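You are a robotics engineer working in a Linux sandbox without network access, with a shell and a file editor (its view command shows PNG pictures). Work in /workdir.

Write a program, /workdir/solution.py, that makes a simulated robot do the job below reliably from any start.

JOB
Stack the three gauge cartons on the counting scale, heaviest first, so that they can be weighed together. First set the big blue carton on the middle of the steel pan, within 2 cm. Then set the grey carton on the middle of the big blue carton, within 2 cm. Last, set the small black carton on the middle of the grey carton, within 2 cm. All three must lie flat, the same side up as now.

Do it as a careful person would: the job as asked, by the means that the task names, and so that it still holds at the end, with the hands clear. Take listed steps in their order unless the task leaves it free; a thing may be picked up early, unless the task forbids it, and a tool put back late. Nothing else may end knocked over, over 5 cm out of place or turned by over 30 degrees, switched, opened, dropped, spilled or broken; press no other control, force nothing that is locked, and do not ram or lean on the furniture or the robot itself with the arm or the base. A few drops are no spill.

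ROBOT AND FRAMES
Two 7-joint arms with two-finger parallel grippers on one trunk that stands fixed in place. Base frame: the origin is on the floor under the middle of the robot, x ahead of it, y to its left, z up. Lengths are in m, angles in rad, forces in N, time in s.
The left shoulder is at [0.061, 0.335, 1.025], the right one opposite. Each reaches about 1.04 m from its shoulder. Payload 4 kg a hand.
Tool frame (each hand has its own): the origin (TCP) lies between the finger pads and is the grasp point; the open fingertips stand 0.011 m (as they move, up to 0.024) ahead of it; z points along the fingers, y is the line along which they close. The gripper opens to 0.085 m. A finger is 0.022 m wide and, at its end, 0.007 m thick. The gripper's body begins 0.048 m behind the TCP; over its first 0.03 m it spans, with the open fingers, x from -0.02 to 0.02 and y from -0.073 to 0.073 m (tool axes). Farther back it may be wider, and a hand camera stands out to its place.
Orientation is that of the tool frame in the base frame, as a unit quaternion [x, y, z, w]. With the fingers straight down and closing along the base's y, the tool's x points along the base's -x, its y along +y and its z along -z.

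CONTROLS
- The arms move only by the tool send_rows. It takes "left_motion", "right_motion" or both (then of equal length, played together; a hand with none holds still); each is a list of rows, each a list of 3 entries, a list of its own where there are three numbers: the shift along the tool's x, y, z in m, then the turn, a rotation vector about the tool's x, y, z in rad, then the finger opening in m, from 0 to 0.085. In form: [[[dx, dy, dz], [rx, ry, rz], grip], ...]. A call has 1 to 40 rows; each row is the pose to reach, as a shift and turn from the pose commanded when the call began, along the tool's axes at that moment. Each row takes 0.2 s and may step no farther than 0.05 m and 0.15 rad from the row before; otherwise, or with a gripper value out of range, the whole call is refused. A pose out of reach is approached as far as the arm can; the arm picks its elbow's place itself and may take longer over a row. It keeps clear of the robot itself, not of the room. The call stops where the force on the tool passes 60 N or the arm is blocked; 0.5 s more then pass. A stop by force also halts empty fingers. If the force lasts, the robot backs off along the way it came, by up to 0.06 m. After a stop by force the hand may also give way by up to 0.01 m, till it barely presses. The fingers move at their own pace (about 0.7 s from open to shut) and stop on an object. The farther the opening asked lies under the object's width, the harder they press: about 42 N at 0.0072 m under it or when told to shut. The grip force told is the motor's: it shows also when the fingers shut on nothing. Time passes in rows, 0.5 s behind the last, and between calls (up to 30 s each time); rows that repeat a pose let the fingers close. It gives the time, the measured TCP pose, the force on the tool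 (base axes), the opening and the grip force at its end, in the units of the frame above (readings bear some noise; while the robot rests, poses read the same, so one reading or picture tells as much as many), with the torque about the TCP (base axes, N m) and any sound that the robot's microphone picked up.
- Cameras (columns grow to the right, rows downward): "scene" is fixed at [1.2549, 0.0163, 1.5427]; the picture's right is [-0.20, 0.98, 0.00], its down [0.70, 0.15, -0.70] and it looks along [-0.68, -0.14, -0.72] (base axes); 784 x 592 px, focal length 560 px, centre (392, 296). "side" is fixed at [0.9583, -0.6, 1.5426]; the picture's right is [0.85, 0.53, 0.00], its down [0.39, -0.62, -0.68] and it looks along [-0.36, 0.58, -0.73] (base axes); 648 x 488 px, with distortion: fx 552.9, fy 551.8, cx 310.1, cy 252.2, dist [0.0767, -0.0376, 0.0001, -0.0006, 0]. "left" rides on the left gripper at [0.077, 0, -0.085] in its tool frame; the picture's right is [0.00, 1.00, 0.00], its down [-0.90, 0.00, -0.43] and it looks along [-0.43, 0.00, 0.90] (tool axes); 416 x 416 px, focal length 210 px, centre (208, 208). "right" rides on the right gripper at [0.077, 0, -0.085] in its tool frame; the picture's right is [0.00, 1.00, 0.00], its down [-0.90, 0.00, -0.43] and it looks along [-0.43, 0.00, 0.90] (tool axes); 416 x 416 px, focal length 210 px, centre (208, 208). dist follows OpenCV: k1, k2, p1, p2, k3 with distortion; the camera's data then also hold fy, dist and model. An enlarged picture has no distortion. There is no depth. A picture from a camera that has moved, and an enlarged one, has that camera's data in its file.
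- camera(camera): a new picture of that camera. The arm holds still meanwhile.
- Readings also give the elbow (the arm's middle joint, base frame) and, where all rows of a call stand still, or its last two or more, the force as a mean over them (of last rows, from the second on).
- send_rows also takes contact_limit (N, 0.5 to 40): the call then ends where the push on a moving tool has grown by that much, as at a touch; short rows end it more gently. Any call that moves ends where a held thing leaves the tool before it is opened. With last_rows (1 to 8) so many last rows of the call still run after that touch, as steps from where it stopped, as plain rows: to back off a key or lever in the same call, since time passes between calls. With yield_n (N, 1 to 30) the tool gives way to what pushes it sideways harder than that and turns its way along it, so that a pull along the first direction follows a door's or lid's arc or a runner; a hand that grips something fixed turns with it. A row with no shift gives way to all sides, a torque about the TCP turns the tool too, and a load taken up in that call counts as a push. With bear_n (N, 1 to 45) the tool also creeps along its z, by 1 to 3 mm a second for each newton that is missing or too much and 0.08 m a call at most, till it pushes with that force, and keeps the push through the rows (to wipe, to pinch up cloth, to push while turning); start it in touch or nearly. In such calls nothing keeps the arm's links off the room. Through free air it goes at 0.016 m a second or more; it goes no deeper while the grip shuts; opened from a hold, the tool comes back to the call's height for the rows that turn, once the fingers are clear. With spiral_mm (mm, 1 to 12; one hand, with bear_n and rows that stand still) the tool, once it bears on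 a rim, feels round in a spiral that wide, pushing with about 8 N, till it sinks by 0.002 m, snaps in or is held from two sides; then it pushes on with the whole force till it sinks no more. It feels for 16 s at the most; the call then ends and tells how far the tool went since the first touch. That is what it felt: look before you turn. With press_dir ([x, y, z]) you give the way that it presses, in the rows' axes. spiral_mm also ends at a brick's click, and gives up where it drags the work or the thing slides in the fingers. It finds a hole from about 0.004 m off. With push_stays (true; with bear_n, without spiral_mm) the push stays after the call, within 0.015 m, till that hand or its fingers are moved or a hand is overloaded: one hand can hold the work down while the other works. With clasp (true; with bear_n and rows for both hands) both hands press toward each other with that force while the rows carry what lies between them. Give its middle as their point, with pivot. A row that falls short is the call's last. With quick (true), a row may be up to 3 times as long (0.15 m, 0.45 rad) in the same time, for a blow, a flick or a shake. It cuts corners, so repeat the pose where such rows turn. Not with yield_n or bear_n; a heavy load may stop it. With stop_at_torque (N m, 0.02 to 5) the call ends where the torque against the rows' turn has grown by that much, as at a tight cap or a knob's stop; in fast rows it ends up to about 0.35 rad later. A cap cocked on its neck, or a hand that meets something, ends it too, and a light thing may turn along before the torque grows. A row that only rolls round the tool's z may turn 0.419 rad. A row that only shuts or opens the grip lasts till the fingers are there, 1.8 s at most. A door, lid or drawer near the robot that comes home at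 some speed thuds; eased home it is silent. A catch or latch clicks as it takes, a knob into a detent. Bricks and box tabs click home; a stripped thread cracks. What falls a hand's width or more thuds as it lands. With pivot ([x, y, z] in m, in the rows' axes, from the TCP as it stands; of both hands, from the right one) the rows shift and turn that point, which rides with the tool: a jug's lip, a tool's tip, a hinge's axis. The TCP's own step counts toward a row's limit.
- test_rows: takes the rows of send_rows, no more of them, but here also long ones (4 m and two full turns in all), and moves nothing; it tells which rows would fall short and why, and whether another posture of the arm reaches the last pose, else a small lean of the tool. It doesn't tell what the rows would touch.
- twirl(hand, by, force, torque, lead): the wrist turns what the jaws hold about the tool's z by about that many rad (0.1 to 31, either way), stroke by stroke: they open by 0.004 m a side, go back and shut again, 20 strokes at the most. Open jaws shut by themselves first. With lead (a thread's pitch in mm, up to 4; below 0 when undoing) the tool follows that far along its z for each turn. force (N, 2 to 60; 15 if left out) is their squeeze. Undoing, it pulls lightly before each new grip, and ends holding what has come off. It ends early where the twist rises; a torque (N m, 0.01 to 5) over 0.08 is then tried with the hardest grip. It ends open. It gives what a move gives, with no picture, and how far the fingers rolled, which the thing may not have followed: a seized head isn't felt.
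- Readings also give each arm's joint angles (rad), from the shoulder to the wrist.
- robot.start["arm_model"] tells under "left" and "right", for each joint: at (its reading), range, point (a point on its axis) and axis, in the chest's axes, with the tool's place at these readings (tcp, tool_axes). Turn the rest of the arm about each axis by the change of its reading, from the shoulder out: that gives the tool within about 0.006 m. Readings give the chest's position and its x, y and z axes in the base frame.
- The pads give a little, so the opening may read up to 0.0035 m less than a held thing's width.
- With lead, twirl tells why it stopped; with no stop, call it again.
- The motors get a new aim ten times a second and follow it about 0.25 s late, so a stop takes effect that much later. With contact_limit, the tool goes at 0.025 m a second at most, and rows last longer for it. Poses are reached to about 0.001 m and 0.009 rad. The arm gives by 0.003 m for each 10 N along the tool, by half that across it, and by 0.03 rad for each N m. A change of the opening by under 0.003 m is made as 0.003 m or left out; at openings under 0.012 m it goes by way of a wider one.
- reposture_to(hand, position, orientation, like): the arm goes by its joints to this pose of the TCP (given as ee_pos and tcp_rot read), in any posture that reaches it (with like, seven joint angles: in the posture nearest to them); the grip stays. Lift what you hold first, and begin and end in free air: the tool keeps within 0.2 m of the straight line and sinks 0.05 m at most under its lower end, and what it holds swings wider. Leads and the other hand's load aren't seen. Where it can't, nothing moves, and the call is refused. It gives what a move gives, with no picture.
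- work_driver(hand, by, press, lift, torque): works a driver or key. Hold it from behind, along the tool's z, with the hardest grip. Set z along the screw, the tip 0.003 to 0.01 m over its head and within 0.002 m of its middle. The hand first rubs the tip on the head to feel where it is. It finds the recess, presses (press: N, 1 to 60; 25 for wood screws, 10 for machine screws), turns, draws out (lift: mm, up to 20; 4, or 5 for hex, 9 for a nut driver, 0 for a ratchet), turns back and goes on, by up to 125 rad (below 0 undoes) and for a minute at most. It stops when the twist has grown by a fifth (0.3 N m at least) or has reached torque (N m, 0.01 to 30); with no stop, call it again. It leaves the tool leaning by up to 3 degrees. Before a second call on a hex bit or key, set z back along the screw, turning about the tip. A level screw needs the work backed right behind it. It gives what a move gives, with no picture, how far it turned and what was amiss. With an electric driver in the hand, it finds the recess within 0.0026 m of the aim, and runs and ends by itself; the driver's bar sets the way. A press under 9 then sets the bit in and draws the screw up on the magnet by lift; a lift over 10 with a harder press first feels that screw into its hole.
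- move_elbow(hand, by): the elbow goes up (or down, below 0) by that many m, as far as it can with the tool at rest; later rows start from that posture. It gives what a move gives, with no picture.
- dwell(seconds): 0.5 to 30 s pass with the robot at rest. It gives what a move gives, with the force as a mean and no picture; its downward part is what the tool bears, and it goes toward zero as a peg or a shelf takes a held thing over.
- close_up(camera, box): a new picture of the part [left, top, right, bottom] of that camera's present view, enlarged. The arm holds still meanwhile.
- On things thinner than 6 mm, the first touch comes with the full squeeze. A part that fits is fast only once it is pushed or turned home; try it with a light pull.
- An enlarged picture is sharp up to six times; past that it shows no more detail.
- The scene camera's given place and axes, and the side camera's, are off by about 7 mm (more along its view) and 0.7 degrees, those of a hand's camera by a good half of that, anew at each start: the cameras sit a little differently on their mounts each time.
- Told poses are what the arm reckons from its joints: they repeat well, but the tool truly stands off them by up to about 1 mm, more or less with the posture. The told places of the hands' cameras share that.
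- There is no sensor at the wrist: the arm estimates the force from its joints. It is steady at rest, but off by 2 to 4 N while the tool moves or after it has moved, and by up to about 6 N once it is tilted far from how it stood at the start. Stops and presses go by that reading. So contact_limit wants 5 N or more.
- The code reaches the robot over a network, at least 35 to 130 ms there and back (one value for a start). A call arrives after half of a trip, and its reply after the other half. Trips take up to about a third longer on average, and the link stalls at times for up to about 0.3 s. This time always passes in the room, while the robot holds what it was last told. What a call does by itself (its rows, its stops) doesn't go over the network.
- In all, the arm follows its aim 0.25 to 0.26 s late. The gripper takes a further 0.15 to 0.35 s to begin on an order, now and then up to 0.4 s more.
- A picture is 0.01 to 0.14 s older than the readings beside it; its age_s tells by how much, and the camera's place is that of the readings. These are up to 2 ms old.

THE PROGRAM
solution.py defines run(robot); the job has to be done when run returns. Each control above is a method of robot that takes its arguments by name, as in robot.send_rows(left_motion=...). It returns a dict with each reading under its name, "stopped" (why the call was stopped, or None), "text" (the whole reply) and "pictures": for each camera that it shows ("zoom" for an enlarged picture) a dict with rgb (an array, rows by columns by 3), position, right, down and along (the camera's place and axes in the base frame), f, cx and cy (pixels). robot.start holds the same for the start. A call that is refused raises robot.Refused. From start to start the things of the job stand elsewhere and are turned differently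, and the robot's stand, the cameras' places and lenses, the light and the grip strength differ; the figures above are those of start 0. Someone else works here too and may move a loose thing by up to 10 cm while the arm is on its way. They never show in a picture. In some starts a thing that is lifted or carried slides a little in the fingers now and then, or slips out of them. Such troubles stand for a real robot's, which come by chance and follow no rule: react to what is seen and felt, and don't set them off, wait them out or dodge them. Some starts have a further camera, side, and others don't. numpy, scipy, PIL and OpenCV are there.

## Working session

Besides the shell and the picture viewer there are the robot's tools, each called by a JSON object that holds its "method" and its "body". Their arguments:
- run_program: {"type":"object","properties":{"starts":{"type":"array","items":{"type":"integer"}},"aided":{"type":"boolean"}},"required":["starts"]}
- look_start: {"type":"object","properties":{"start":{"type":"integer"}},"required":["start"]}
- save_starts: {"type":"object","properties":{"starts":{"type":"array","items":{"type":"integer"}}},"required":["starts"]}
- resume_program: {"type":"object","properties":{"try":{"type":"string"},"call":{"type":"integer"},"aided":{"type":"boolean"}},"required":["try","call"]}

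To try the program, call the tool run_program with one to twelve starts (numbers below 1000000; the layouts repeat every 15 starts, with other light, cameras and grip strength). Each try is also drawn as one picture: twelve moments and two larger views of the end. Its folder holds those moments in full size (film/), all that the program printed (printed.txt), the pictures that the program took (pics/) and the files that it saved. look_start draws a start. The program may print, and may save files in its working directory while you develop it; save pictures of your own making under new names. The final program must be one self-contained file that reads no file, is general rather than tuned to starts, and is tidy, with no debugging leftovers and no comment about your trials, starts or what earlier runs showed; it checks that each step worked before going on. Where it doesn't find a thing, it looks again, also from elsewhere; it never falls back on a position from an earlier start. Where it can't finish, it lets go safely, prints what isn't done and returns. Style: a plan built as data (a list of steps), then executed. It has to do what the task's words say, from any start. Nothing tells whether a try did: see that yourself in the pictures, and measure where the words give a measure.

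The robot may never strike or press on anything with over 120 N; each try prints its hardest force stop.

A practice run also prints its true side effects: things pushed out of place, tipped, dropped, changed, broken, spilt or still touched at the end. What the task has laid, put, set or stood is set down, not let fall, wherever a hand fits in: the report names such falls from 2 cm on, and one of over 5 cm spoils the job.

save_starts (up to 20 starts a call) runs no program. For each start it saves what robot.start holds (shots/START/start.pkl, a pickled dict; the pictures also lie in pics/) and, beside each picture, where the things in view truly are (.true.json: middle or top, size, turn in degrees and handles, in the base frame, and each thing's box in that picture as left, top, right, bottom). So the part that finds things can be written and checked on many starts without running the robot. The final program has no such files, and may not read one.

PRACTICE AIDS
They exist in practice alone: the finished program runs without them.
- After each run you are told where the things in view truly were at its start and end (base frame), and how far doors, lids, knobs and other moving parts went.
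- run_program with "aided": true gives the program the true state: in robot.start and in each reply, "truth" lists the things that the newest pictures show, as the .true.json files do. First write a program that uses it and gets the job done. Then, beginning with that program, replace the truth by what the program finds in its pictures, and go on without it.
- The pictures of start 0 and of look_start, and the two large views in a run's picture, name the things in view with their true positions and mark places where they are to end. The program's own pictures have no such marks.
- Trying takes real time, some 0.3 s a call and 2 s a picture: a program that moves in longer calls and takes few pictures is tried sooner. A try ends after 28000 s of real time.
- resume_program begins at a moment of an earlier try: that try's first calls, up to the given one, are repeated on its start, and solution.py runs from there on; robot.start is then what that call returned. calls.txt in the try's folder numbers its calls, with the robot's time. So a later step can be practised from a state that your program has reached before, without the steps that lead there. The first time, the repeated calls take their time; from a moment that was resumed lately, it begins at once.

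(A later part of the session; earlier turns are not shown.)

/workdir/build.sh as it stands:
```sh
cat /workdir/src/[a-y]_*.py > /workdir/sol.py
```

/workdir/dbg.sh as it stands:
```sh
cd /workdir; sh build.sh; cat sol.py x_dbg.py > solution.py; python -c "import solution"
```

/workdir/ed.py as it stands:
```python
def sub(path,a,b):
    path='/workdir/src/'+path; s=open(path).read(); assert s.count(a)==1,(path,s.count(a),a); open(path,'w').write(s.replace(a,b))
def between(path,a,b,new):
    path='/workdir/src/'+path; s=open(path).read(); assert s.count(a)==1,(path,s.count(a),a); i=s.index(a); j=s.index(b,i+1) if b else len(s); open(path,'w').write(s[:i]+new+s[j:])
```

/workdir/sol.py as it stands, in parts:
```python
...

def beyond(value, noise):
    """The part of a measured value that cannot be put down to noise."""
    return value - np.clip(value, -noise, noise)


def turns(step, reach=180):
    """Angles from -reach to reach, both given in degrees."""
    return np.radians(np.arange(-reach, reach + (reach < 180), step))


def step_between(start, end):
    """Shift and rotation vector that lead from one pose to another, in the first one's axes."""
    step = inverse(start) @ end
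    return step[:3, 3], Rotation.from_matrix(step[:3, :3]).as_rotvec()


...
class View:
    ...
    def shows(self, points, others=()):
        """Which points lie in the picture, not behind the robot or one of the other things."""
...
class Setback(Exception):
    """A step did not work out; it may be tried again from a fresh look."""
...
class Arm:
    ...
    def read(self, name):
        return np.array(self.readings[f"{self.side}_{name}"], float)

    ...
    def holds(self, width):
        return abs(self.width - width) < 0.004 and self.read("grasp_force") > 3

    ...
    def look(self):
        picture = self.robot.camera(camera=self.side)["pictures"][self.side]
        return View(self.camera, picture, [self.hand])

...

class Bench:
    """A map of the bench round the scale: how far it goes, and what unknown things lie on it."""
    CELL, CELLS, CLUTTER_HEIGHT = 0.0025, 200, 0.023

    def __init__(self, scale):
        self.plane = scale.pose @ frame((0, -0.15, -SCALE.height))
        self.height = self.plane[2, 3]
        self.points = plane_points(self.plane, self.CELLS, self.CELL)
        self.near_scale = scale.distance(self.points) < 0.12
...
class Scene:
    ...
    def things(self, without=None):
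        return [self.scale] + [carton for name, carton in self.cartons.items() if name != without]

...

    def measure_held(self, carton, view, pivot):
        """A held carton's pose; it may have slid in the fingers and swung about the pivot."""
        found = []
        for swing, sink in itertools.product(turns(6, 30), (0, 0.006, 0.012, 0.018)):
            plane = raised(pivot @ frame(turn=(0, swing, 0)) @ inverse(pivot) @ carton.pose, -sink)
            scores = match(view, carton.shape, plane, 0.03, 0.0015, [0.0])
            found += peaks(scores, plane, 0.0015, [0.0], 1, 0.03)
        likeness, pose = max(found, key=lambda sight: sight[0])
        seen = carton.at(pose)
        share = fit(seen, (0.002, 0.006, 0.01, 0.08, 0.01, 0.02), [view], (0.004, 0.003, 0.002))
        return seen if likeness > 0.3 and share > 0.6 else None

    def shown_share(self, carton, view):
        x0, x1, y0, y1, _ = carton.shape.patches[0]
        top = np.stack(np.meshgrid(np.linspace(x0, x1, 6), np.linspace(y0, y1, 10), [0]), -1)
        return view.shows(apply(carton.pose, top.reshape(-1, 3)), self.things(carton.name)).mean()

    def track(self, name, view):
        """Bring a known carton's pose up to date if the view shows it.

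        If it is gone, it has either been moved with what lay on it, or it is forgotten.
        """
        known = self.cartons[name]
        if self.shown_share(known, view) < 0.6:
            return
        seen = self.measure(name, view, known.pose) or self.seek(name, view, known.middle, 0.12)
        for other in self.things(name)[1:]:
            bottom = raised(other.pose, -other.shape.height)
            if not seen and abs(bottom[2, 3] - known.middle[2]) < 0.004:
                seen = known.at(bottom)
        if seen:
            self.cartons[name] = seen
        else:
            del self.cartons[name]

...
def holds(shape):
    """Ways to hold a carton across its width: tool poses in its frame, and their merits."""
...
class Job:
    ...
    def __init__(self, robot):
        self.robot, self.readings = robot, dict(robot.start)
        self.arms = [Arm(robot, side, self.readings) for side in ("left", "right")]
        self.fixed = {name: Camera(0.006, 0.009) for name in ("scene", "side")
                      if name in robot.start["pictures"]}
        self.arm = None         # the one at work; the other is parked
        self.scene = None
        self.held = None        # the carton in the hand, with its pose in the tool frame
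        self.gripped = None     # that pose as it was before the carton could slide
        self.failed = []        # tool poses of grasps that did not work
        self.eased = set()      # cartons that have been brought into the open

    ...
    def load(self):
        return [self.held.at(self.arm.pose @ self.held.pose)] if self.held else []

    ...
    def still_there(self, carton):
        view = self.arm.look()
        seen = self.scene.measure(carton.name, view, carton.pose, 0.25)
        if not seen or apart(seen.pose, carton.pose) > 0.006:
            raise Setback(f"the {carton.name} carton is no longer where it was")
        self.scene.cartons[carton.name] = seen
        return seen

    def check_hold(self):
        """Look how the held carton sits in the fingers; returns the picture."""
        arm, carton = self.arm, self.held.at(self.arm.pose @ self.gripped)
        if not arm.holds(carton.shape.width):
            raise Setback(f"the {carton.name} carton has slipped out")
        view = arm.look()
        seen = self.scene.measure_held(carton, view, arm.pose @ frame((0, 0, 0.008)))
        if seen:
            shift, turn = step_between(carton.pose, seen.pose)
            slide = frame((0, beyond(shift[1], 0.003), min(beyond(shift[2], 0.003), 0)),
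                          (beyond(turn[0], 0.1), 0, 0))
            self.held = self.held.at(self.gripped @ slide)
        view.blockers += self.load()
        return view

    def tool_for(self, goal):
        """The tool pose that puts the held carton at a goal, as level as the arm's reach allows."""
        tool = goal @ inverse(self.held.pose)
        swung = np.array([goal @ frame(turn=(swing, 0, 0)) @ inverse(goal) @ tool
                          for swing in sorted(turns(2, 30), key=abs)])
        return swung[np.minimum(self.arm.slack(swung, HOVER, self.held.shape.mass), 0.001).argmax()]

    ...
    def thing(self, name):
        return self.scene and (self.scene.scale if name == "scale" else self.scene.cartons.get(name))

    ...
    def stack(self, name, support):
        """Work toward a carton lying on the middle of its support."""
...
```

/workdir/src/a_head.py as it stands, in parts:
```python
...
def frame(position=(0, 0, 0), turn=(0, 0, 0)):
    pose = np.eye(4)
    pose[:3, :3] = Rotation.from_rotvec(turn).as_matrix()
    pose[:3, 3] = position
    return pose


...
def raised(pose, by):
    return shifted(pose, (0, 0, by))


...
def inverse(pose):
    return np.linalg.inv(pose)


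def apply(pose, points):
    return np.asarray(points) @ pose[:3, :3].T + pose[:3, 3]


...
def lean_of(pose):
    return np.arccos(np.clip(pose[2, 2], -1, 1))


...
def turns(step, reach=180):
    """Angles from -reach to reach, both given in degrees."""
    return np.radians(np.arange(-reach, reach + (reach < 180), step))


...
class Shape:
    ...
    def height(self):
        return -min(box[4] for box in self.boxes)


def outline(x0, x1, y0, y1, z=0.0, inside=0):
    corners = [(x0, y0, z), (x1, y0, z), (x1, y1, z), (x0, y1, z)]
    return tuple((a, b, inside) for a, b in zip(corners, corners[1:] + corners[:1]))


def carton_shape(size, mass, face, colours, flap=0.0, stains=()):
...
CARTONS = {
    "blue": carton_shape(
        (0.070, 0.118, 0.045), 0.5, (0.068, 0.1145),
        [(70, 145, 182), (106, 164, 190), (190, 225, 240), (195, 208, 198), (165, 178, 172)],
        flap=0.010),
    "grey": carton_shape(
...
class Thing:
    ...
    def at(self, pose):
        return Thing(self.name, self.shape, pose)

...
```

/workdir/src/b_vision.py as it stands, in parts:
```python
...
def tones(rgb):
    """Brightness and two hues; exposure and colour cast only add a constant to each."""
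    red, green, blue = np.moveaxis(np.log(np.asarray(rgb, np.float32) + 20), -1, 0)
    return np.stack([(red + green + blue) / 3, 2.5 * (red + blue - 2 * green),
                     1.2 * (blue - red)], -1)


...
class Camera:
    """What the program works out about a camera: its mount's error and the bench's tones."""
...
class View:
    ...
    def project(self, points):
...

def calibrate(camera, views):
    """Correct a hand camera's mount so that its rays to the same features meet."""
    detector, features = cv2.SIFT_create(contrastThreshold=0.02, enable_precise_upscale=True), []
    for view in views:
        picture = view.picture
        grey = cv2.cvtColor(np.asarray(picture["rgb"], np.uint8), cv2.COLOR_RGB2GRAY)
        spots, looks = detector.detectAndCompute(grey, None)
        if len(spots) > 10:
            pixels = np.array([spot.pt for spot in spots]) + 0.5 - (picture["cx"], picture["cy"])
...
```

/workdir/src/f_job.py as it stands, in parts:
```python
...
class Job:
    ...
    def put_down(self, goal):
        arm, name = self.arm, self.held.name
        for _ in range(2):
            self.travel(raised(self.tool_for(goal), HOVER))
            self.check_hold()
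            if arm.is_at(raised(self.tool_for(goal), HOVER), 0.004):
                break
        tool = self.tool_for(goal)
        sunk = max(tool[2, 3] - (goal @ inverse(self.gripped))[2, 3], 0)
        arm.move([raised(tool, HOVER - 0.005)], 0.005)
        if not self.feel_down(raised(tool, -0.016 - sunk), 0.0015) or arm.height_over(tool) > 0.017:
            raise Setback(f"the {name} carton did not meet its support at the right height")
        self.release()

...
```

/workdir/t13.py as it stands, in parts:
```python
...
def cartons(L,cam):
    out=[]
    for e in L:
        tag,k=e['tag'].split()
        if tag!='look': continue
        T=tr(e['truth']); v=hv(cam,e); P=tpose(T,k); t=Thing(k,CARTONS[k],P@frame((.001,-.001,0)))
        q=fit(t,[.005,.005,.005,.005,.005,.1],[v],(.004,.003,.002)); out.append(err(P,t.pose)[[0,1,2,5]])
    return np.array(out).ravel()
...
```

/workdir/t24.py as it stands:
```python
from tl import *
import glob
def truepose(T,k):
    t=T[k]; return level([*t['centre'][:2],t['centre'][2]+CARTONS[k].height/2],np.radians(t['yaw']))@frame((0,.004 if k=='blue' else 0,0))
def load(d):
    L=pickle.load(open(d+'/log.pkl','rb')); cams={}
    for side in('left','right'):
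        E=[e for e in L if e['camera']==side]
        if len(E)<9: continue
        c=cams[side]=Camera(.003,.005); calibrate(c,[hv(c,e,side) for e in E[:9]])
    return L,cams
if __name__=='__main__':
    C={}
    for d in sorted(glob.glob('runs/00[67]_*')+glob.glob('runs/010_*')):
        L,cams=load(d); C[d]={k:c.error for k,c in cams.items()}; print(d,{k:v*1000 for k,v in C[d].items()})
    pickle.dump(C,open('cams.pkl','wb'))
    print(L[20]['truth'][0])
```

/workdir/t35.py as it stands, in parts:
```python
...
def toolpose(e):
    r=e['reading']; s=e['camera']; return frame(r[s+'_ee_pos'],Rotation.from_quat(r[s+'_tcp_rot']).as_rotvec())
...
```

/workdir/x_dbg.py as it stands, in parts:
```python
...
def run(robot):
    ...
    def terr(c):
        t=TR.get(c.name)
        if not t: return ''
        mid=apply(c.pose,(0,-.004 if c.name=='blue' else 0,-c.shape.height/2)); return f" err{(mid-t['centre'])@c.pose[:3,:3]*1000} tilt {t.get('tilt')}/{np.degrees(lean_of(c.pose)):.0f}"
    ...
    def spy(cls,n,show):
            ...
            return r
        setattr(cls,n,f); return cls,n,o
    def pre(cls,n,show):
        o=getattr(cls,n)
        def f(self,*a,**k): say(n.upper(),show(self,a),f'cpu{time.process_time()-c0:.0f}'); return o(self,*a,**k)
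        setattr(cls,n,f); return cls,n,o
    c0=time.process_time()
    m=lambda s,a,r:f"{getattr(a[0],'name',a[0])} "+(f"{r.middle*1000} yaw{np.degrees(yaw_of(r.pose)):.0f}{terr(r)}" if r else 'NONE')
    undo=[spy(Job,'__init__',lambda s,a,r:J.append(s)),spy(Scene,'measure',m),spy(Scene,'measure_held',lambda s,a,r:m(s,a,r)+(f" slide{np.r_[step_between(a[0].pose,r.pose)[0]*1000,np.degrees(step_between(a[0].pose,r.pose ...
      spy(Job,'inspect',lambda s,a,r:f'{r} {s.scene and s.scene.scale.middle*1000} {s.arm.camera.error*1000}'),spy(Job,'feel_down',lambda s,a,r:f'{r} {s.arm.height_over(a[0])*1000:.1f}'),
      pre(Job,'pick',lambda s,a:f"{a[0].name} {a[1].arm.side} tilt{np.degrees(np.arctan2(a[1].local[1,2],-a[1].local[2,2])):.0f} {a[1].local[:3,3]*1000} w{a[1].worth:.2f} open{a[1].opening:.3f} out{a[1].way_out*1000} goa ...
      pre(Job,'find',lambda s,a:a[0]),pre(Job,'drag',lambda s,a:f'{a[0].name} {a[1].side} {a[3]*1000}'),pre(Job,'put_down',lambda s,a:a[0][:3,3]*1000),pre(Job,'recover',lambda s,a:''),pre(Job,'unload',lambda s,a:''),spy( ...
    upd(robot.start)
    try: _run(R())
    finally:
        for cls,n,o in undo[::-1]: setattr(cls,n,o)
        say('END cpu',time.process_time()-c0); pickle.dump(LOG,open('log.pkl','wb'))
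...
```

```bash
cd /workdir; cp -r src src_v2; python - <<'E'
from ed import *
sub('b_vision.py','def calibrate(camera','''def texture(view):
    """The fine detail of a picture, evened out so that shadows do not count."""
    bright = view.tones[..., 0]
    detail = cv2.GaussianBlur(bright, (0, 0), 0.8) - cv2.GaussianBlur(bright, (0, 0), 3)
    detail /= np.sqrt(cv2.GaussianBlur(detail ** 2, (0, 0), 8) + 0.01 ** 2)
    return np.clip(128 + 40 * detail, 0, 255).astype(np.uint8)


def trace(thing, old_view, view, guess):
    """Follow the print on a thing's top from an old picture into a new one, from a guessed pose.

    Returns the share of the print that was found again, and the new pose.
    """
    points = thing.shape.top_points * (0.7, 0.85, 1)
    old, new = ((seen.project(apply(pose, points)) - 0.5).astype(np.float32)
                for seen, pose in ((old_view, thing.pose), (view, guess)))
    picture = texture(view)
    expected = cv2.warpPerspective(texture(old_view), cv2.findHomography(old, new)[0],
                                   picture.shape[::-1])
    found = cv2.calcOpticalFlowPyrLK(expected, picture, new, None, winSize=(21, 21), maxLevel=2)[0]

    def pose_for(trial):
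        return guess @ frame(0.005 * trial[:3], trial[3:] * (0.1, 0.01, 0.02))

    def misfit(trial):
        return view.project(apply(pose_for(trial), points)) - 0.5 - found

    best = least_squares(lambda trial: np.append(misfit(trial), 0.3 * trial), np.zeros(6),
                         loss="cauchy", max_nfev=30).x
    return float((np.linalg.norm(misfit(best), axis=1) < 1.5).mean()), pose_for(best)


def calibrate(camera''')
sub('a_head.py','''        return -min(box[4] for box in self.boxes)
''','''        return -min(box[4] for box in self.boxes)

    @property
    def top_points(self):
        x0, x1, y0, y1, _ = self.patches[0]
        grid = np.meshgrid(np.linspace(x0, x1, 6), np.linspace(y0, y1, 12), [0])
        return np.stack(grid, -1).reshape(-1, 3)
''')
E
sh build.sh; cat > t36.py <<'E'
from t35 import *
rng=np.random.default_rng(0); R=[]; t0=time.time(); synth=len(sys.argv)>1
def held(c0,v0,v,c,tool):
    pivot=tool@frame((0,0,.008))
    G=[raised(pivot@frame(turn=(0,sw,0))@inverse(pivot)@c.pose,-sink) for sw,sink in itertools.product(turns(15,30),(0,.012))]
    return max((trace(c0,v0,v,g) for g in G),key=lambda s:s[0])
for d,i,k,ce,e,prev,hold in pickle.load(open('held.pkl','rb'))[::3 if synth else 1]:
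    cam=Camera(.003,.005); cam.error=ce; tool=toolpose(e); c=Thing(k,CARTONS[k],tool@hold); t=tr(e['truth'])[k]; v=hv(cam,e,e['camera']); v0=hv(cam,prev,e['camera']); c0=c.at(toolpose(prev)@hold)
    er=lambda P:(apply(P,(0,-.004 if k=='blue' else 0,-c.shape.height/2))-t['centre'])@P[:3,:3]*1000
    share,P=held(c0,v0,v,c,tool)
    if synth:
        pivot=tool@frame((0,0,.008)); a,dy,dz=rng.uniform(-.5,.5),rng.uniform(-.015,.015),rng.uniform(-.01,0)
        Q=raised(pivot@frame(turn=(0,a,0))@inverse(pivot)@P@frame((0,dy,0)),dz); pts=c.shape.top_points
        H=cv2.findHomography(v.project(apply(P,pts))-.5,v.project(apply(Q,pts))-.5)[0]
        e2=dict(e,pic=dict(e['pic'],rgb=cv2.warpPerspective(e['pic']['rgb'],H,(416,416),borderMode=cv2.BORDER_REPLICATE)))
        s2,P2=held(c0,v0,hv(cam,e2,e['camera']),c,tool); x=err(Q,P2); R.append((s2,abs(x[:3]).max(),abs(x[3]),np.degrees(a),dy*1e3,dz*1e3))
    else: R.append((d[5:],i,k,round(share,2),er(c.pose),er(P),t['tilt'],round(np.degrees(lean_of(P)))))
print('time each',(time.time()-t0)/len(R))
if synth:
    R=np.array(R); bad=(R[:,1]>4)|(R[:,2]>5); print(len(R),bad.sum(),'good shares',np.percentile(R[~bad,0],[0,5,25,50])*100); R[:,0]*=100; print(R[bad])
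else:
  for k in CARTONS:
    E=np.array([r[5] for r in R if r[2]==k]); print(k,len(E),'mean',E.mean(0),'sd',E.std(0),'max',abs(E).max(0))
  print(np.percentile([r[3] for r in R],[0,1,5,25,50])*100)
  for r in R:
    if abs(r[5]).max()>3.5 or r[3]<.45 or abs(r[6]-r[7])>3: print(*r)
E
export OMP_NUM_THREADS=1 OPENBLAS_NUM_THREADS=1; (python t36.py s > m1.txt 2>&1 &) ; python t36.py; sleep 10; cat m1.txt
```

```text
time each 0.14931564869178127
blue 68 mean [-0.1 -0.3 -0.4] sd [0.7 0.6 0.6] max [2.1 2.2 2.2]
grey 129 mean [-0.1 -0.  -0.4] sd [0.6 0.7 0.6] max [2.4 1.7 2.6]
black 122 mean [-0.   0.1 -0.2] sd [0.7 0.6 0.5] max [2.1 2.  1.7]
[46.  56.2 62.  72.  78. ]
time each 0.3188775276469293
107 37 good shares [37.5 41.5 55.9 69.4]
[[ 22.2   6.   14.8 -27.7   9.4  -0.9]
 [ 12.5  14.   54.2  24.9   9.5 -10. ]
 [ 26.4  27.1  53.1  20.5 -14.   -2.7]
 [ 19.4  13.1   9.6 -18.6  10.9  -4.6]
 [ 19.4   3.1  31.4  -0.8  11.7  -0.7]
 [ 34.7   7.6   5.1 -23.8  10.   -2.1]
 [ 22.2  12.    5.2 -14.9  11.3  -9.4]
 [ 33.3  15.1  26.6  -9.4 -10.5  -5.5]
 [ 25.   14.1  26.1  -5.5  -9.   -9.1]
 [ 11.1  10.   11.4 -17.2  13.3  -6.3]
 [ 15.3   7.1  25.   -3.4  13.6  -5. ]
 [ 15.3  12.   55.2  24.5  14.   -9.9]
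 [ 12.5  13.7  16.7  20.8  14.4  -0.4]
 [ 13.9  15.2  45.  -20.1  14.2  -1.1]
 [ 13.9   5.9  40.7  17.3  12.7  -7.3]
 [ 25.    7.9  32.1 -27.    6.6  -9.8]
 [ 12.5  11.2   7.8 -24.9  10.2  -9.3]
 [ 13.9  12.7  34.5  22.2  -8.2  -8.8]
 [ 20.8  10.5   6.5   5.4  10.4  -8.5]
 [ 30.6   2.4   7.6  -5.4  12.3  -9.6]
 [ 13.9  10.9  14.1  -0.6  14.3  -2.2]
 [ 48.6   4.1   0.2 -11.   -6.9  -1.4]
 [ 23.6  18.8  20.7  26.3  12.8  -2.5]
 [ 19.4   9.3  28.9   1.3 -12.3  -0.2]
 [ 16.7  15.1  20.3   4.1 -14.8  -2.3]
 [ 18.1  12.8  43.   12.9 -12.4  -6. ]
 [ 15.3  14.6  48.9  15.2  12.5  -8.7]
 [ 16.7  10.8  51.1 -24.4 -12.9  -1.3]
 [ 22.2  11.3   8.7 -18.2  13.9  -2. ]
 [ 37.5   2.5   5.5  -1.1   9.4  -4. ]
 [ 15.3  19.4  27.6   8.9  12.4  -9.3]
 [ 27.8   9.7   2.1  28.3   8.4  -5.1]
 [ 20.8  11.2  10.6  -4.4  11.3  -9.1]
 [ 12.5  11.2   4.   11.9   8.7  -2. ]
 [ 20.8  21.3  34.9  11.7   9.6  -0.2]
 [ 23.6  11.7  37.3   4.  -12.2  -6.1]
 [ 12.5  12.3   3.1   1.8   9.4  -0. ]]
```

```bash
cd /workdir; python - <<'E'
from ed import *
between('d_scene.py','    def measure_held(','    def track(','''    def shown_share(self, carton, view):
        return view.shows(apply(carton.pose, carton.shape.top_points), self.things(carton.name)).mean()

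''')
sub('d_scene.py','class Bench:','''def locate_held(carton, old_view, view, hold, tool):
    """Where a held carton is now, or None; it may have slid in the fingers and swung in them.

    The old view shows it on its support; hold is its pose in the tool frame when it was gripped.
    """
    pads = frame((0, 0, 0.008))
    guesses = [raised(tool @ pads @ frame(turn=(0, swing, 0)) @ inverse(pads) @ hold
                      @ frame((0, slide, 0)), -sink)
               for swing, slide, sink in itertools.product(turns(15, 30), (0, -0.012, 0.012), (0, 0.012))]
    share, pose = max((trace(carton, old_view, view, guess) for guess in guesses),
                      key=lambda sight: sight[0])
    return pose if share > 0.4 else None


class Bench:''')
sub('f_job.py','''        self.gripped = None     # that pose as it was before the carton could slide
''','''        self.gripped = None     # that pose as it was before the carton could slide
        self.last_sight = None  # the carton just before it was gripped, and the picture of it
''')
sub('f_job.py','''        self.scene.cartons[carton.name] = seen
        return seen
''','''        self.scene.cartons[carton.name], self.last_sight = seen, (seen, view)
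        return seen
''')
between('f_job.py','    def check_hold(','    def tool_for(','''    def check_hold(self):
        """Look how the held carton sits in the fingers; returns the picture."""
        arm = self.arm
        if not arm.holds(self.held.shape.width):
            raise Setback(f"the {self.held.name} carton has slipped out")
        view = arm.look()
        pose = locate_held(*self.last_sight, view, self.gripped, arm.pose)
        if pose is not None:
            self.held = self.held.at(inverse(arm.pose) @ pose)
        view.blockers += self.load()
        return view

''')
between('a_head.py','def beyond(','def turns(','')
E
sh build.sh; grep -n "beyond\|measure_held" sol.py; sed -i 's/^def held(c0,v0,v,c,tool):/def held(c0,v0,v,c,tool):\n    P=locate_held(c0,v0,v,inverse(tool)@c.pose,tool)\n    return (1,P) if P is not None else (0,c.pose)/' t36.py; export OMP_NUM_THREADS=1 OPENBLAS_NUM_THREADS=1; (python t36.py s > m1.txt 2>&1 &) ; python t36.py; sleep 10; cat m1.txt
```

```text
time each 0.5304481721597032
blue 68 mean [-0.1 -0.3 -0.4] sd [0.7 0.6 0.6] max [2.1 2.2 2.2]
grey 129 mean [-0.1 -0.  -0.4] sd [0.6 0.7 0.6] max [2.4 1.7 2.6]
black 122 mean [-0.   0.1 -0.2] sd [0.7 0.6 0.5] max [2.1 2.  1.7]
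[100. 100. 100. 100. 100.]
time each 1.0466821527926722
107 0 good shares [100. 100. 100. 100.]
[]
```

```bash
cd /workdir; python - <<'E'
from ed import *
sub('f_job.py','''        sunk = max(tool[2, 3] - (goal @ inverse(self.gripped))[2, 3], 0)
''','')
sub('f_job.py','raised(tool, -0.016 - sunk)','raised(tool, -0.012)')
s=open('x_dbg.py').read(); i=s.index("spy(Scene,'measure_held'"); j=s.index("\n",i)
s=s[:i]+"""spy(Job,'check_hold',lambda s,a,r:f"{s.held.name}{terr(s.load()[0])} slide{np.r_[step_between(s.gripped,s.held.pose)[0]*1000,np.degrees(step_between(s.gripped,s.held.pose)[1])]}"),"""+s[j:]
open('x_dbg.py','w').write(s)
E
sh dbg.sh
```

```text
(no output)
```

{"method": "run_program", "body": {"starts": [7,22,142,1,106,0,9,4,5,14], "aided": true}}

```text
start 7: the program ran to its end; ended at 288 s after 173 calls; force stops 0; side effects: none; picture: runs/017_start7/film.png
truly, at the start (base frame, m): gauge carton middle [0.619, 0.049, 0.822], turned -45.0 degrees; counting scale pan top [0.919, 0.099, 0.888], turned -45.0 degrees; gauge carton middle [0.66, -0.071, 0.817], turned -45.0 degrees; gauge carton middle [0.791, -0.238, 0.809], turned -45.0 degrees
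truly, at the end (base frame, m): gauge carton middle [0.915, 0.1, 0.909], turned -90.0 degrees; counting scale pan top [0.919, 0.099, 0.887], turned -45.0 degrees; gauge carton middle [0.92, 0.099, 0.949], turned -89.0 degrees; gauge carton middle [0.918, 0.099, 0.975], turned -89.0 degrees
truly, parts that move: counting scale tare button slides from 0 (shut) to 3 (open) mm: -0 at the start, -0 to -0 on the way, -0 at the end; counting scale one piece button slides from 0 (shut) to 3 (open) mm: -0 at the start, -0 to -0 on the way, -0 at the end; counting scale power switch turns from 0 (shut) to 70 (open) degrees: 0 at the start, 0 to 0 on the way, 0 at the end; scale pan slides from -2 (shut) to 6 (open) mm: -0 at the start, -0 to 1.5 on the way, 1.2 at the end; first sorting bench top drawer slides from 0 (shut) to 380 (open) mm: 0 at the start, 0 to 0 on the way, 0 at the end

start 22: the program ran to its end; ended at 261 s after 159 calls; force stops 0; side effects: none; picture: runs/017_start22/film.png
truly, at the start (base frame, m): gauge carton middle [0.619, 0.049, 0.822], turned -45.0 degrees; counting scale pan top [0.919, 0.099, 0.888], turned -45.0 degrees; gauge carton middle [0.66, -0.07, 0.817], turned -45.0 degrees; gauge carton middle [0.791, -0.237, 0.809], turned -45.0 degrees; counting scale tare button middle [0.709, 0.017, 0.847], slid to -0.0 (shut 0.0, open 0.003); counting scale one piece button middle [0.759, -0.033, 0.847], slid to -0.0 (shut 0.0, open 0.003)
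truly, at the end (base frame, m): gauge carton middle [0.915, 0.099, 0.909], turned -95.0 degrees; counting scale pan top [0.919, 0.099, 0.887], turned -45.0 degrees; gauge carton middle [0.919, 0.098, 0.949], turned -94.0 degrees; gauge carton middle [0.917, 0.099, 0.975], turned -84.0 degrees
truly, parts that move: counting scale tare button slides from 0 (shut) to 3 (open) mm: -0 at the start, -0 to -0 on the way, -0 at the end; counting scale one piece button slides from 0 (shut) to 3 (open) mm: -0 at the start, -0 to -0 on the way, -0 at the end; counting scale power switch turns from 0 (shut) to 70 (open) degrees: 0 at the start, 0 to 0 on the way, 0 at the end; scale pan slides from -2 (shut) to 6 (open) mm: -0 at the start, -0 to 1.6 on the way, 1.2 at the end; first sorting bench top drawer slides from 0 (shut) to 380 (open) mm: 0 at the start, 0 to 0 on the way, 0 at the end; first sorting bench middle drawer slides from 0 (shut) to 380 (open) mm: 0 at the start, 0 to 0 on the way, 0 at the end

start 142: the program ran to its end; ended at 314 s after 191 calls; force stops 0; side effects: none; picture: runs/017_start142/film.png
truly, at the start (base frame, m): gauge carton middle [0.619, 0.049, 0.822], turned -45.0 degrees; counting scale pan top [0.919, 0.099, 0.888], turned -45.0 degrees; gauge carton middle [0.66, -0.07, 0.817], turned -45.0 degrees; gauge carton middle [0.791, -0.237, 0.809], turned -45.0 degrees; counting scale tare button middle [0.709, 0.017, 0.847], slid to -0.0 (shut 0.0, open 0.003); counting scale one piece button middle [0.759, -0.033, 0.847], slid to -0.0 (shut 0.0, open 0.003)
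truly, at the end (base frame, m): gauge carton middle [0.914, 0.102, 0.909], turned -95.0 degrees; counting scale pan top [0.919, 0.099, 0.887], turned -45.0 degrees; gauge carton middle [0.918, 0.1, 0.949], turned -74.0 degrees; gauge carton middle [0.917, 0.1, 0.975], turned -75.0 degrees
truly, parts that move: counting scale tare button slides from 0 (shut) to 3 (open) mm: -0 at the start, -0 to -0 on the way, -0 at the end; counting scale one piece button slides from 0 (shut) to 3 (open) mm: -0 at the start, -0 to -0 on the way, -0 at the end; counting scale power switch turns from 0 (shut) to 70 (open) degrees: 0 at the start, 0 to 0 on the way, 0 at the end; scale pan slides from -2 (shut) to 6 (open) mm: -0 at the start, -0 to 1.6 on the way, 1.2 at the end; first sorting bench top drawer slides from 0 (shut) to 380 (open) mm: 0 at the start, 0 to 0 on the way, 0 at the end
set the grey carton on the blue one: the left arm did not arrive (stopped in row 6 (left hand): the held thing left the tool; the commanded pose is now the measured one)
set the black carton on the grey one: the right arm did not arrive (stopped in row 5 (right hand): the held thing left the tool; the commanded pose is now the measured one)

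start 1: the program ran to its end; ended at 212 s after 126 calls; force stops 0; side effects: none; picture: runs/017_start1/film.png
truly, at the start (base frame, m): gauge carton middle [0.374, -0.367, 0.822], turned -90.0 degrees; counting scale pan top [0.67, -0.53, 0.888], turned -90.0 degrees; gauge carton middle [0.376, -0.44, 0.817], turned -90.0 degrees; gauge carton middle [0.566, -0.719, 0.809], turned -90.0 degrees; counting scale tare button middle [0.463, -0.44, 0.847], slid to -0.0 (shut 0.0, open 0.003); counting scale one piece button middle [0.463, -0.51, 0.847], slid to -0.0 (shut 0.0, open 0.003); counting scale power switch middle [0.455, -0.61, 0.845], turned to 0.0 degrees (shut 0.0, open 70.0)
truly, at the end (base frame, m): gauge carton middle [0.665, -0.529, 0.909], turned -90.0 degrees; gauge carton middle [0.67, -0.529, 0.949], turned -89.0 degrees; gauge carton middle [0.668, -0.529, 0.975], turned -90.0 degrees; counting scale tare button middle [0.463, -0.44, 0.847], slid to -0.0 (shut 0.0, open 0.003); counting scale one piece button middle [0.463, -0.51, 0.847], slid to -0.0 (shut 0.0, open 0.003); counting scale power switch middle [0.455, -0.61, 0.845], turned to 0.0 degrees (shut 0.0, open 70.0)
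truly, parts that move: counting scale tare button slides from 0 (shut) to 3 (open) mm: -0 at the start, -0 to -0 on the way, -0 at the end; counting scale one piece button slides from 0 (shut) to 3 (open) mm: -0 at the start, -0 to -0 on the way, -0 at the end; counting scale power switch turns from 0 (shut) to 70 (open) degrees: 0 at the start, 0 to 0 on the way, 0 at the end; scale pan slides from -2 (shut) to 6 (open) mm: -0 at the start, -0 to 1.7 on the way, 1.2 at the end; first sorting bench top drawer slides from 0 (shut) to 380 (open) mm: 0 at the start, 0 to 0 on the way, 0 at the end; first sorting bench middle drawer slides from 0 (shut) to 380 (open) mm: 0 at the start, 0 to 0 on the way, 0 at the end

start 106: the program ran to its end; ended at 210 s after 143 calls; force stops 0; side effects: none; picture: runs/017_start106/film.png
truly, at the start (base frame, m): gauge carton middle [0.374, -0.367, 0.822], turned -90.0 degrees; counting scale pan top [0.67, -0.53, 0.888], turned -90.0 degrees; gauge carton middle [0.376, -0.44, 0.817], turned -90.0 degrees; gauge carton middle [0.566, -0.719, 0.809], turned -90.0 degrees; counting scale tare button middle [0.463, -0.44, 0.847], slid to -0.0 (shut 0.0, open 0.003); counting scale one piece button middle [0.463, -0.51, 0.847], slid to -0.0 (shut 0.0, open 0.003); counting scale power switch middle [0.455, -0.61, 0.845], turned to 0.0 degrees (shut 0.0, open 70.0)
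truly, at the end (base frame, m): gauge carton middle [0.663, -0.53, 0.909], turned -90.0 degrees; counting scale pan top [0.67, -0.53, 0.887], turned -90.0 degrees; gauge carton middle [0.666, -0.531, 0.949], turned -89.0 degrees; gauge carton middle [0.664, -0.531, 0.975], turned -90.0 degrees; counting scale tare button middle [0.463, -0.44, 0.847], slid to -0.0 (shut 0.0, open 0.003); counting scale one piece button middle [0.463, -0.51, 0.847], slid to -0.0 (shut 0.0, open 0.003); counting scale power switch middle [0.455, -0.61, 0.845], turned to 0.0 degrees (shut 0.0, open 70.0)
truly, parts that move: counting scale tare button slides from 0 (shut) to 3 (open) mm: -0 at the start, -0 to -0 on the way, -0 at the end; counting scale one piece button slides from 0 (shut) to 3 (open) mm: -0 at the start, -0 to -0 on the way, -0 at the end; counting scale power switch turns from 0 (shut) to 70 (open) degrees: 0 at the start, 0 to 0 on the way, 0 at the end; scale pan slides from -2 (shut) to 6 (open) mm: -0 at the start, -0 to 1.7 on the way, 1.2 at the end; first sorting bench top drawer slides from 0 (shut) to 380 (open) mm: 0 at the start, 0 to 0 on the way, 0 at the end; first sorting bench middle drawer slides from 0 (shut) to 380 (open) mm: 0 at the start, 0 to 0 on the way, 0 at the end
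set the blue carton on the middle of the pan: the right arm did not arrive (stopped in row 6 (right hand): the held thing left the tool; the commanded pose is now the measured one)

start 0: the program ran to its end; ended at 178 s after 115 calls; force stops 0; side effects: none; picture: runs/017_start0/film.png
truly, at the start (base frame, m): gauge carton middle [0.525, -0.097, 0.822], turned -45.0 degrees; counting scale pan top [0.849, 0.029, 0.888], turned -45.0 degrees; gauge carton middle [0.632, -0.181, 0.817], turned -45.0 degrees; gauge carton middle [0.701, -0.372, 0.809], turned -45.0 degrees; counting scale tare button middle [0.639, -0.054, 0.847], slid to -0.0 (shut 0.0, open 0.003); counting scale one piece button middle [0.688, -0.104, 0.847], slid to -0.0 (shut 0.0, open 0.003)
truly, at the end (base frame, m): gauge carton middle [0.844, 0.026, 0.909], turned -44.0 degrees; counting scale pan top [0.849, 0.029, 0.887], turned -45.0 degrees; gauge carton middle [0.849, 0.029, 0.949], turned -43.0 degrees; gauge carton middle [0.848, 0.03, 0.975], turned -43.0 degrees
truly, parts that move: counting scale tare button slides from 0 (shut) to 3 (open) mm: -0 at the start, -0 to -0 on the way, -0 at the end; counting scale one piece button slides from 0 (shut) to 3 (open) mm: -0 at the start, -0 to -0 on the way, -0 at the end; counting scale power switch turns from 0 (shut) to 70 (open) degrees: 0 at the start, 0 to 0 on the way, 0 at the end; scale pan slides from -2 (shut) to 6 (open) mm: -0 at the start, -0 to 1.7 on the way, 1.2 at the end; first sorting bench top drawer slides from 0 (shut) to 380 (open) mm: 0 at the start, 0 to 0 on the way, 0 at the end; first sorting bench middle drawer slides from 0 (shut) to 380 (open) mm: 0 at the start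, 0 to 0 on the way, 0 at the end

start 9: the program ran to its end; ended at 232 s after 150 calls; force stops 0; side effects: none; picture: runs/017_start9/film.png
truly, at the start (base frame, m): gauge carton middle [0.518, 0.023, 0.822], turned -45.0 degrees; counting scale pan top [0.848, 0.099, 0.888], turned -45.0 degrees; gauge carton middle [0.699, -0.169, 0.817], turned -45.0 degrees; gauge carton middle [0.744, -0.216, 0.809], turned -45.0 degrees; counting scale tare button middle [0.639, 0.017, 0.847], slid to -0.0 (shut 0.0, open 0.003); counting scale one piece button middle [0.688, -0.033, 0.847], slid to -0.0 (shut 0.0, open 0.003); counting scale power switch middle [0.753, -0.109, 0.845], turned to 0.0 degrees (shut 0.0, open 70.0)
truly, at the end (base frame, m): gauge carton middle [0.844, 0.095, 0.909], turned -59.0 degrees; counting scale pan top [0.848, 0.099, 0.887], turned -45.0 degrees; gauge carton middle [0.847, 0.097, 0.949], turned -59.0 degrees; gauge carton middle [0.845, 0.095, 0.975], turned -61.0 degrees
truly, parts that move: counting scale tare button slides from 0 (shut) to 3 (open) mm: -0 at the start, -0 to -0 on the way, -0 at the end; counting scale one piece button slides from 0 (shut) to 3 (open) mm: -0 at the start, -0 to -0 on the way, -0 at the end; counting scale power switch turns from 0 (shut) to 70 (open) degrees: 0 at the start, 0 to 0 on the way, 0 at the end; scale pan slides from -2 (shut) to 6 (open) mm: -0 at the start, -0 to 1.6 on the way, 1.2 at the end; first sorting bench top drawer slides from 0 (shut) to 380 (open) mm: 0 at the start, 0 to 0 on the way, 0 at the end

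start 4: the program ran to its end; ended at 242 s after 158 calls; force stops 0; side effects: none; picture: runs/017_start4/film.png
truly, at the start (base frame, m): gauge carton middle [0.583, -0.094, 0.822], turned -45.0 degrees; counting scale pan top [0.884, 0.064, 0.888], turned -45.0 degrees; gauge carton middle [0.714, -0.174, 0.817], turned -45.0 degrees; gauge carton middle [0.74, -0.275, 0.809], turned -45.0 degrees; counting scale tare button middle [0.674, -0.019, 0.847], slid to -0.0 (shut 0.0, open 0.003); counting scale one piece button middle [0.723, -0.068, 0.847], slid to -0.0 (shut 0.0, open 0.003); counting scale power switch middle [0.788, -0.145, 0.845], turned to 0.0 degrees (shut 0.0, open 70.0); large hex nut middle [0.81, -0.337, 0.812], turned -70.0 degrees
truly, at the end (base frame, m): gauge carton middle [0.878, 0.064, 0.909], turned -85.0 degrees; counting scale pan top [0.884, 0.064, 0.887], turned -45.0 degrees; gauge carton middle [0.884, 0.063, 0.949], turned -79.0 degrees; gauge carton middle [0.883, 0.063, 0.975], turned -80.0 degrees
truly, parts that move: counting scale tare button slides from 0 (shut) to 3 (open) mm: -0 at the start, -0 to -0 on the way, -0 at the end; counting scale one piece button slides from 0 (shut) to 3 (open) mm: -0 at the start, -0 to -0 on the way, -0 at the end; counting scale power switch turns from 0 (shut) to 70 (open) degrees: 0 at the start, 0 to 0 on the way, 0 at the end; scale pan slides from -2 (shut) to 6 (open) mm: -0 at the start, -0 to 1.6 on the way, 1.2 at the end; first sorting bench top drawer slides from 0 (shut) to 380 (open) mm: 0 at the start, 0 to 0 on the way, 0 at the end
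set the blue carton on the middle of the pan: the blue carton is no longer where it was

start 5: the program ran to its end; ended at 194 s after 126 calls; force stops 0; side effects: none; picture: runs/017_start5/film.png
truly, at the start (base frame, m): gauge carton middle [0.664, 0.115, 0.824], turned -45.0 degrees; counting scale pan top [0.884, 0.064, 0.888], turned -45.0 degrees; gauge carton middle [0.661, -0.159, 0.817], turned -45.0 degrees; gauge carton middle [0.782, -0.195, 0.809], turned -45.0 degrees; counting scale tare button middle [0.674, -0.019, 0.847], slid to -0.0 (shut 0.0, open 0.003); counting scale one piece button middle [0.723, -0.068, 0.847], slid to -0.0 (shut 0.0, open 0.003)
truly, at the end (base frame, m): gauge carton middle [0.879, 0.062, 0.909], turned -55.0 degrees; counting scale pan top [0.884, 0.064, 0.887], turned -45.0 degrees; gauge carton middle [0.883, 0.065, 0.949], turned -54.0 degrees; gauge carton middle [0.881, 0.064, 0.975], turned -56.0 degrees
truly, parts that move: counting scale tare button slides from 0 (shut) to 3 (open) mm: -0 at the start, -0 to -0 on the way, -0 at the end; counting scale one piece button slides from 0 (shut) to 3 (open) mm: -0 at the start, -0 to -0 on the way, -0 at the end; counting scale power switch turns from 0 (shut) to 70 (open) degrees: 0 at the start, 0 to 0 on the way, 0 at the end; scale pan slides from -2 (shut) to 6 (open) mm: -0 at the start, -0 to 1.6 on the way, 1.2 at the end; first sorting bench top drawer slides from 0 (shut) to 380 (open) mm: 0 at the start, 0 to 0 on the way, 0 at the end; first sorting bench middle drawer slides from 0 (shut) to 380 (open) mm: 0 at the start, 0 to 0 on the way, 0 at the end

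start 14: the program ran to its end; ended at 190 s after 126 calls; force stops 0; side effects: none; picture: runs/017_start14/film.png
truly, at the start (base frame, m): gauge carton middle [0.6, -0.174, 0.822], turned -45.0 degrees; counting scale pan top [0.884, 0.064, 0.888], turned -45.0 degrees; gauge carton middle [0.658, -0.219, 0.817], turned -45.0 degrees; gauge carton middle [0.798, -0.296, 0.809], turned -45.0 degrees; counting scale tare button middle [0.674, -0.019, 0.847], slid to -0.0 (shut 0.0, open 0.003); counting scale one piece button middle [0.723, -0.069, 0.847], slid to -0.0 (shut 0.0, open 0.003)
truly, at the end (base frame, m): gauge carton middle [0.877, 0.06, 0.909], turned -54.0 degrees; counting scale pan top [0.884, 0.064, 0.887], turned -45.0 degrees; gauge carton middle [0.882, 0.062, 0.949], turned -53.0 degrees; gauge carton middle [0.881, 0.061, 0.975], turned -53.0 degrees
truly, parts that move: counting scale tare button slides from 0 (shut) to 3 (open) mm: -0 at the start, -0 to -0 on the way, -0 at the end; counting scale one piece button slides from 0 (shut) to 3 (open) mm: -0 at the start, -0 to -0 on the way, -0 at the end; counting scale power switch turns from 0 (shut) to 70 (open) degrees: 0 at the start, 0 to 0 on the way, 0 at the end; scale pan slides from -2 (shut) to 6 (open) mm: -0 at the start, -0 to 1.6 on the way, 1.2 at the end; first sorting bench top drawer slides from 0 (shut) to 380 (open) mm: 0 at the start, 0 to 0 on the way, 0 at the end; first sorting bench middle drawer slides from 0 (shut) to 380 (open) mm: 0 at the start, 0 to 0 on the way, 0 at the end
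set the blue carton on the middle of the pan: the blue carton is no longer where it was
```

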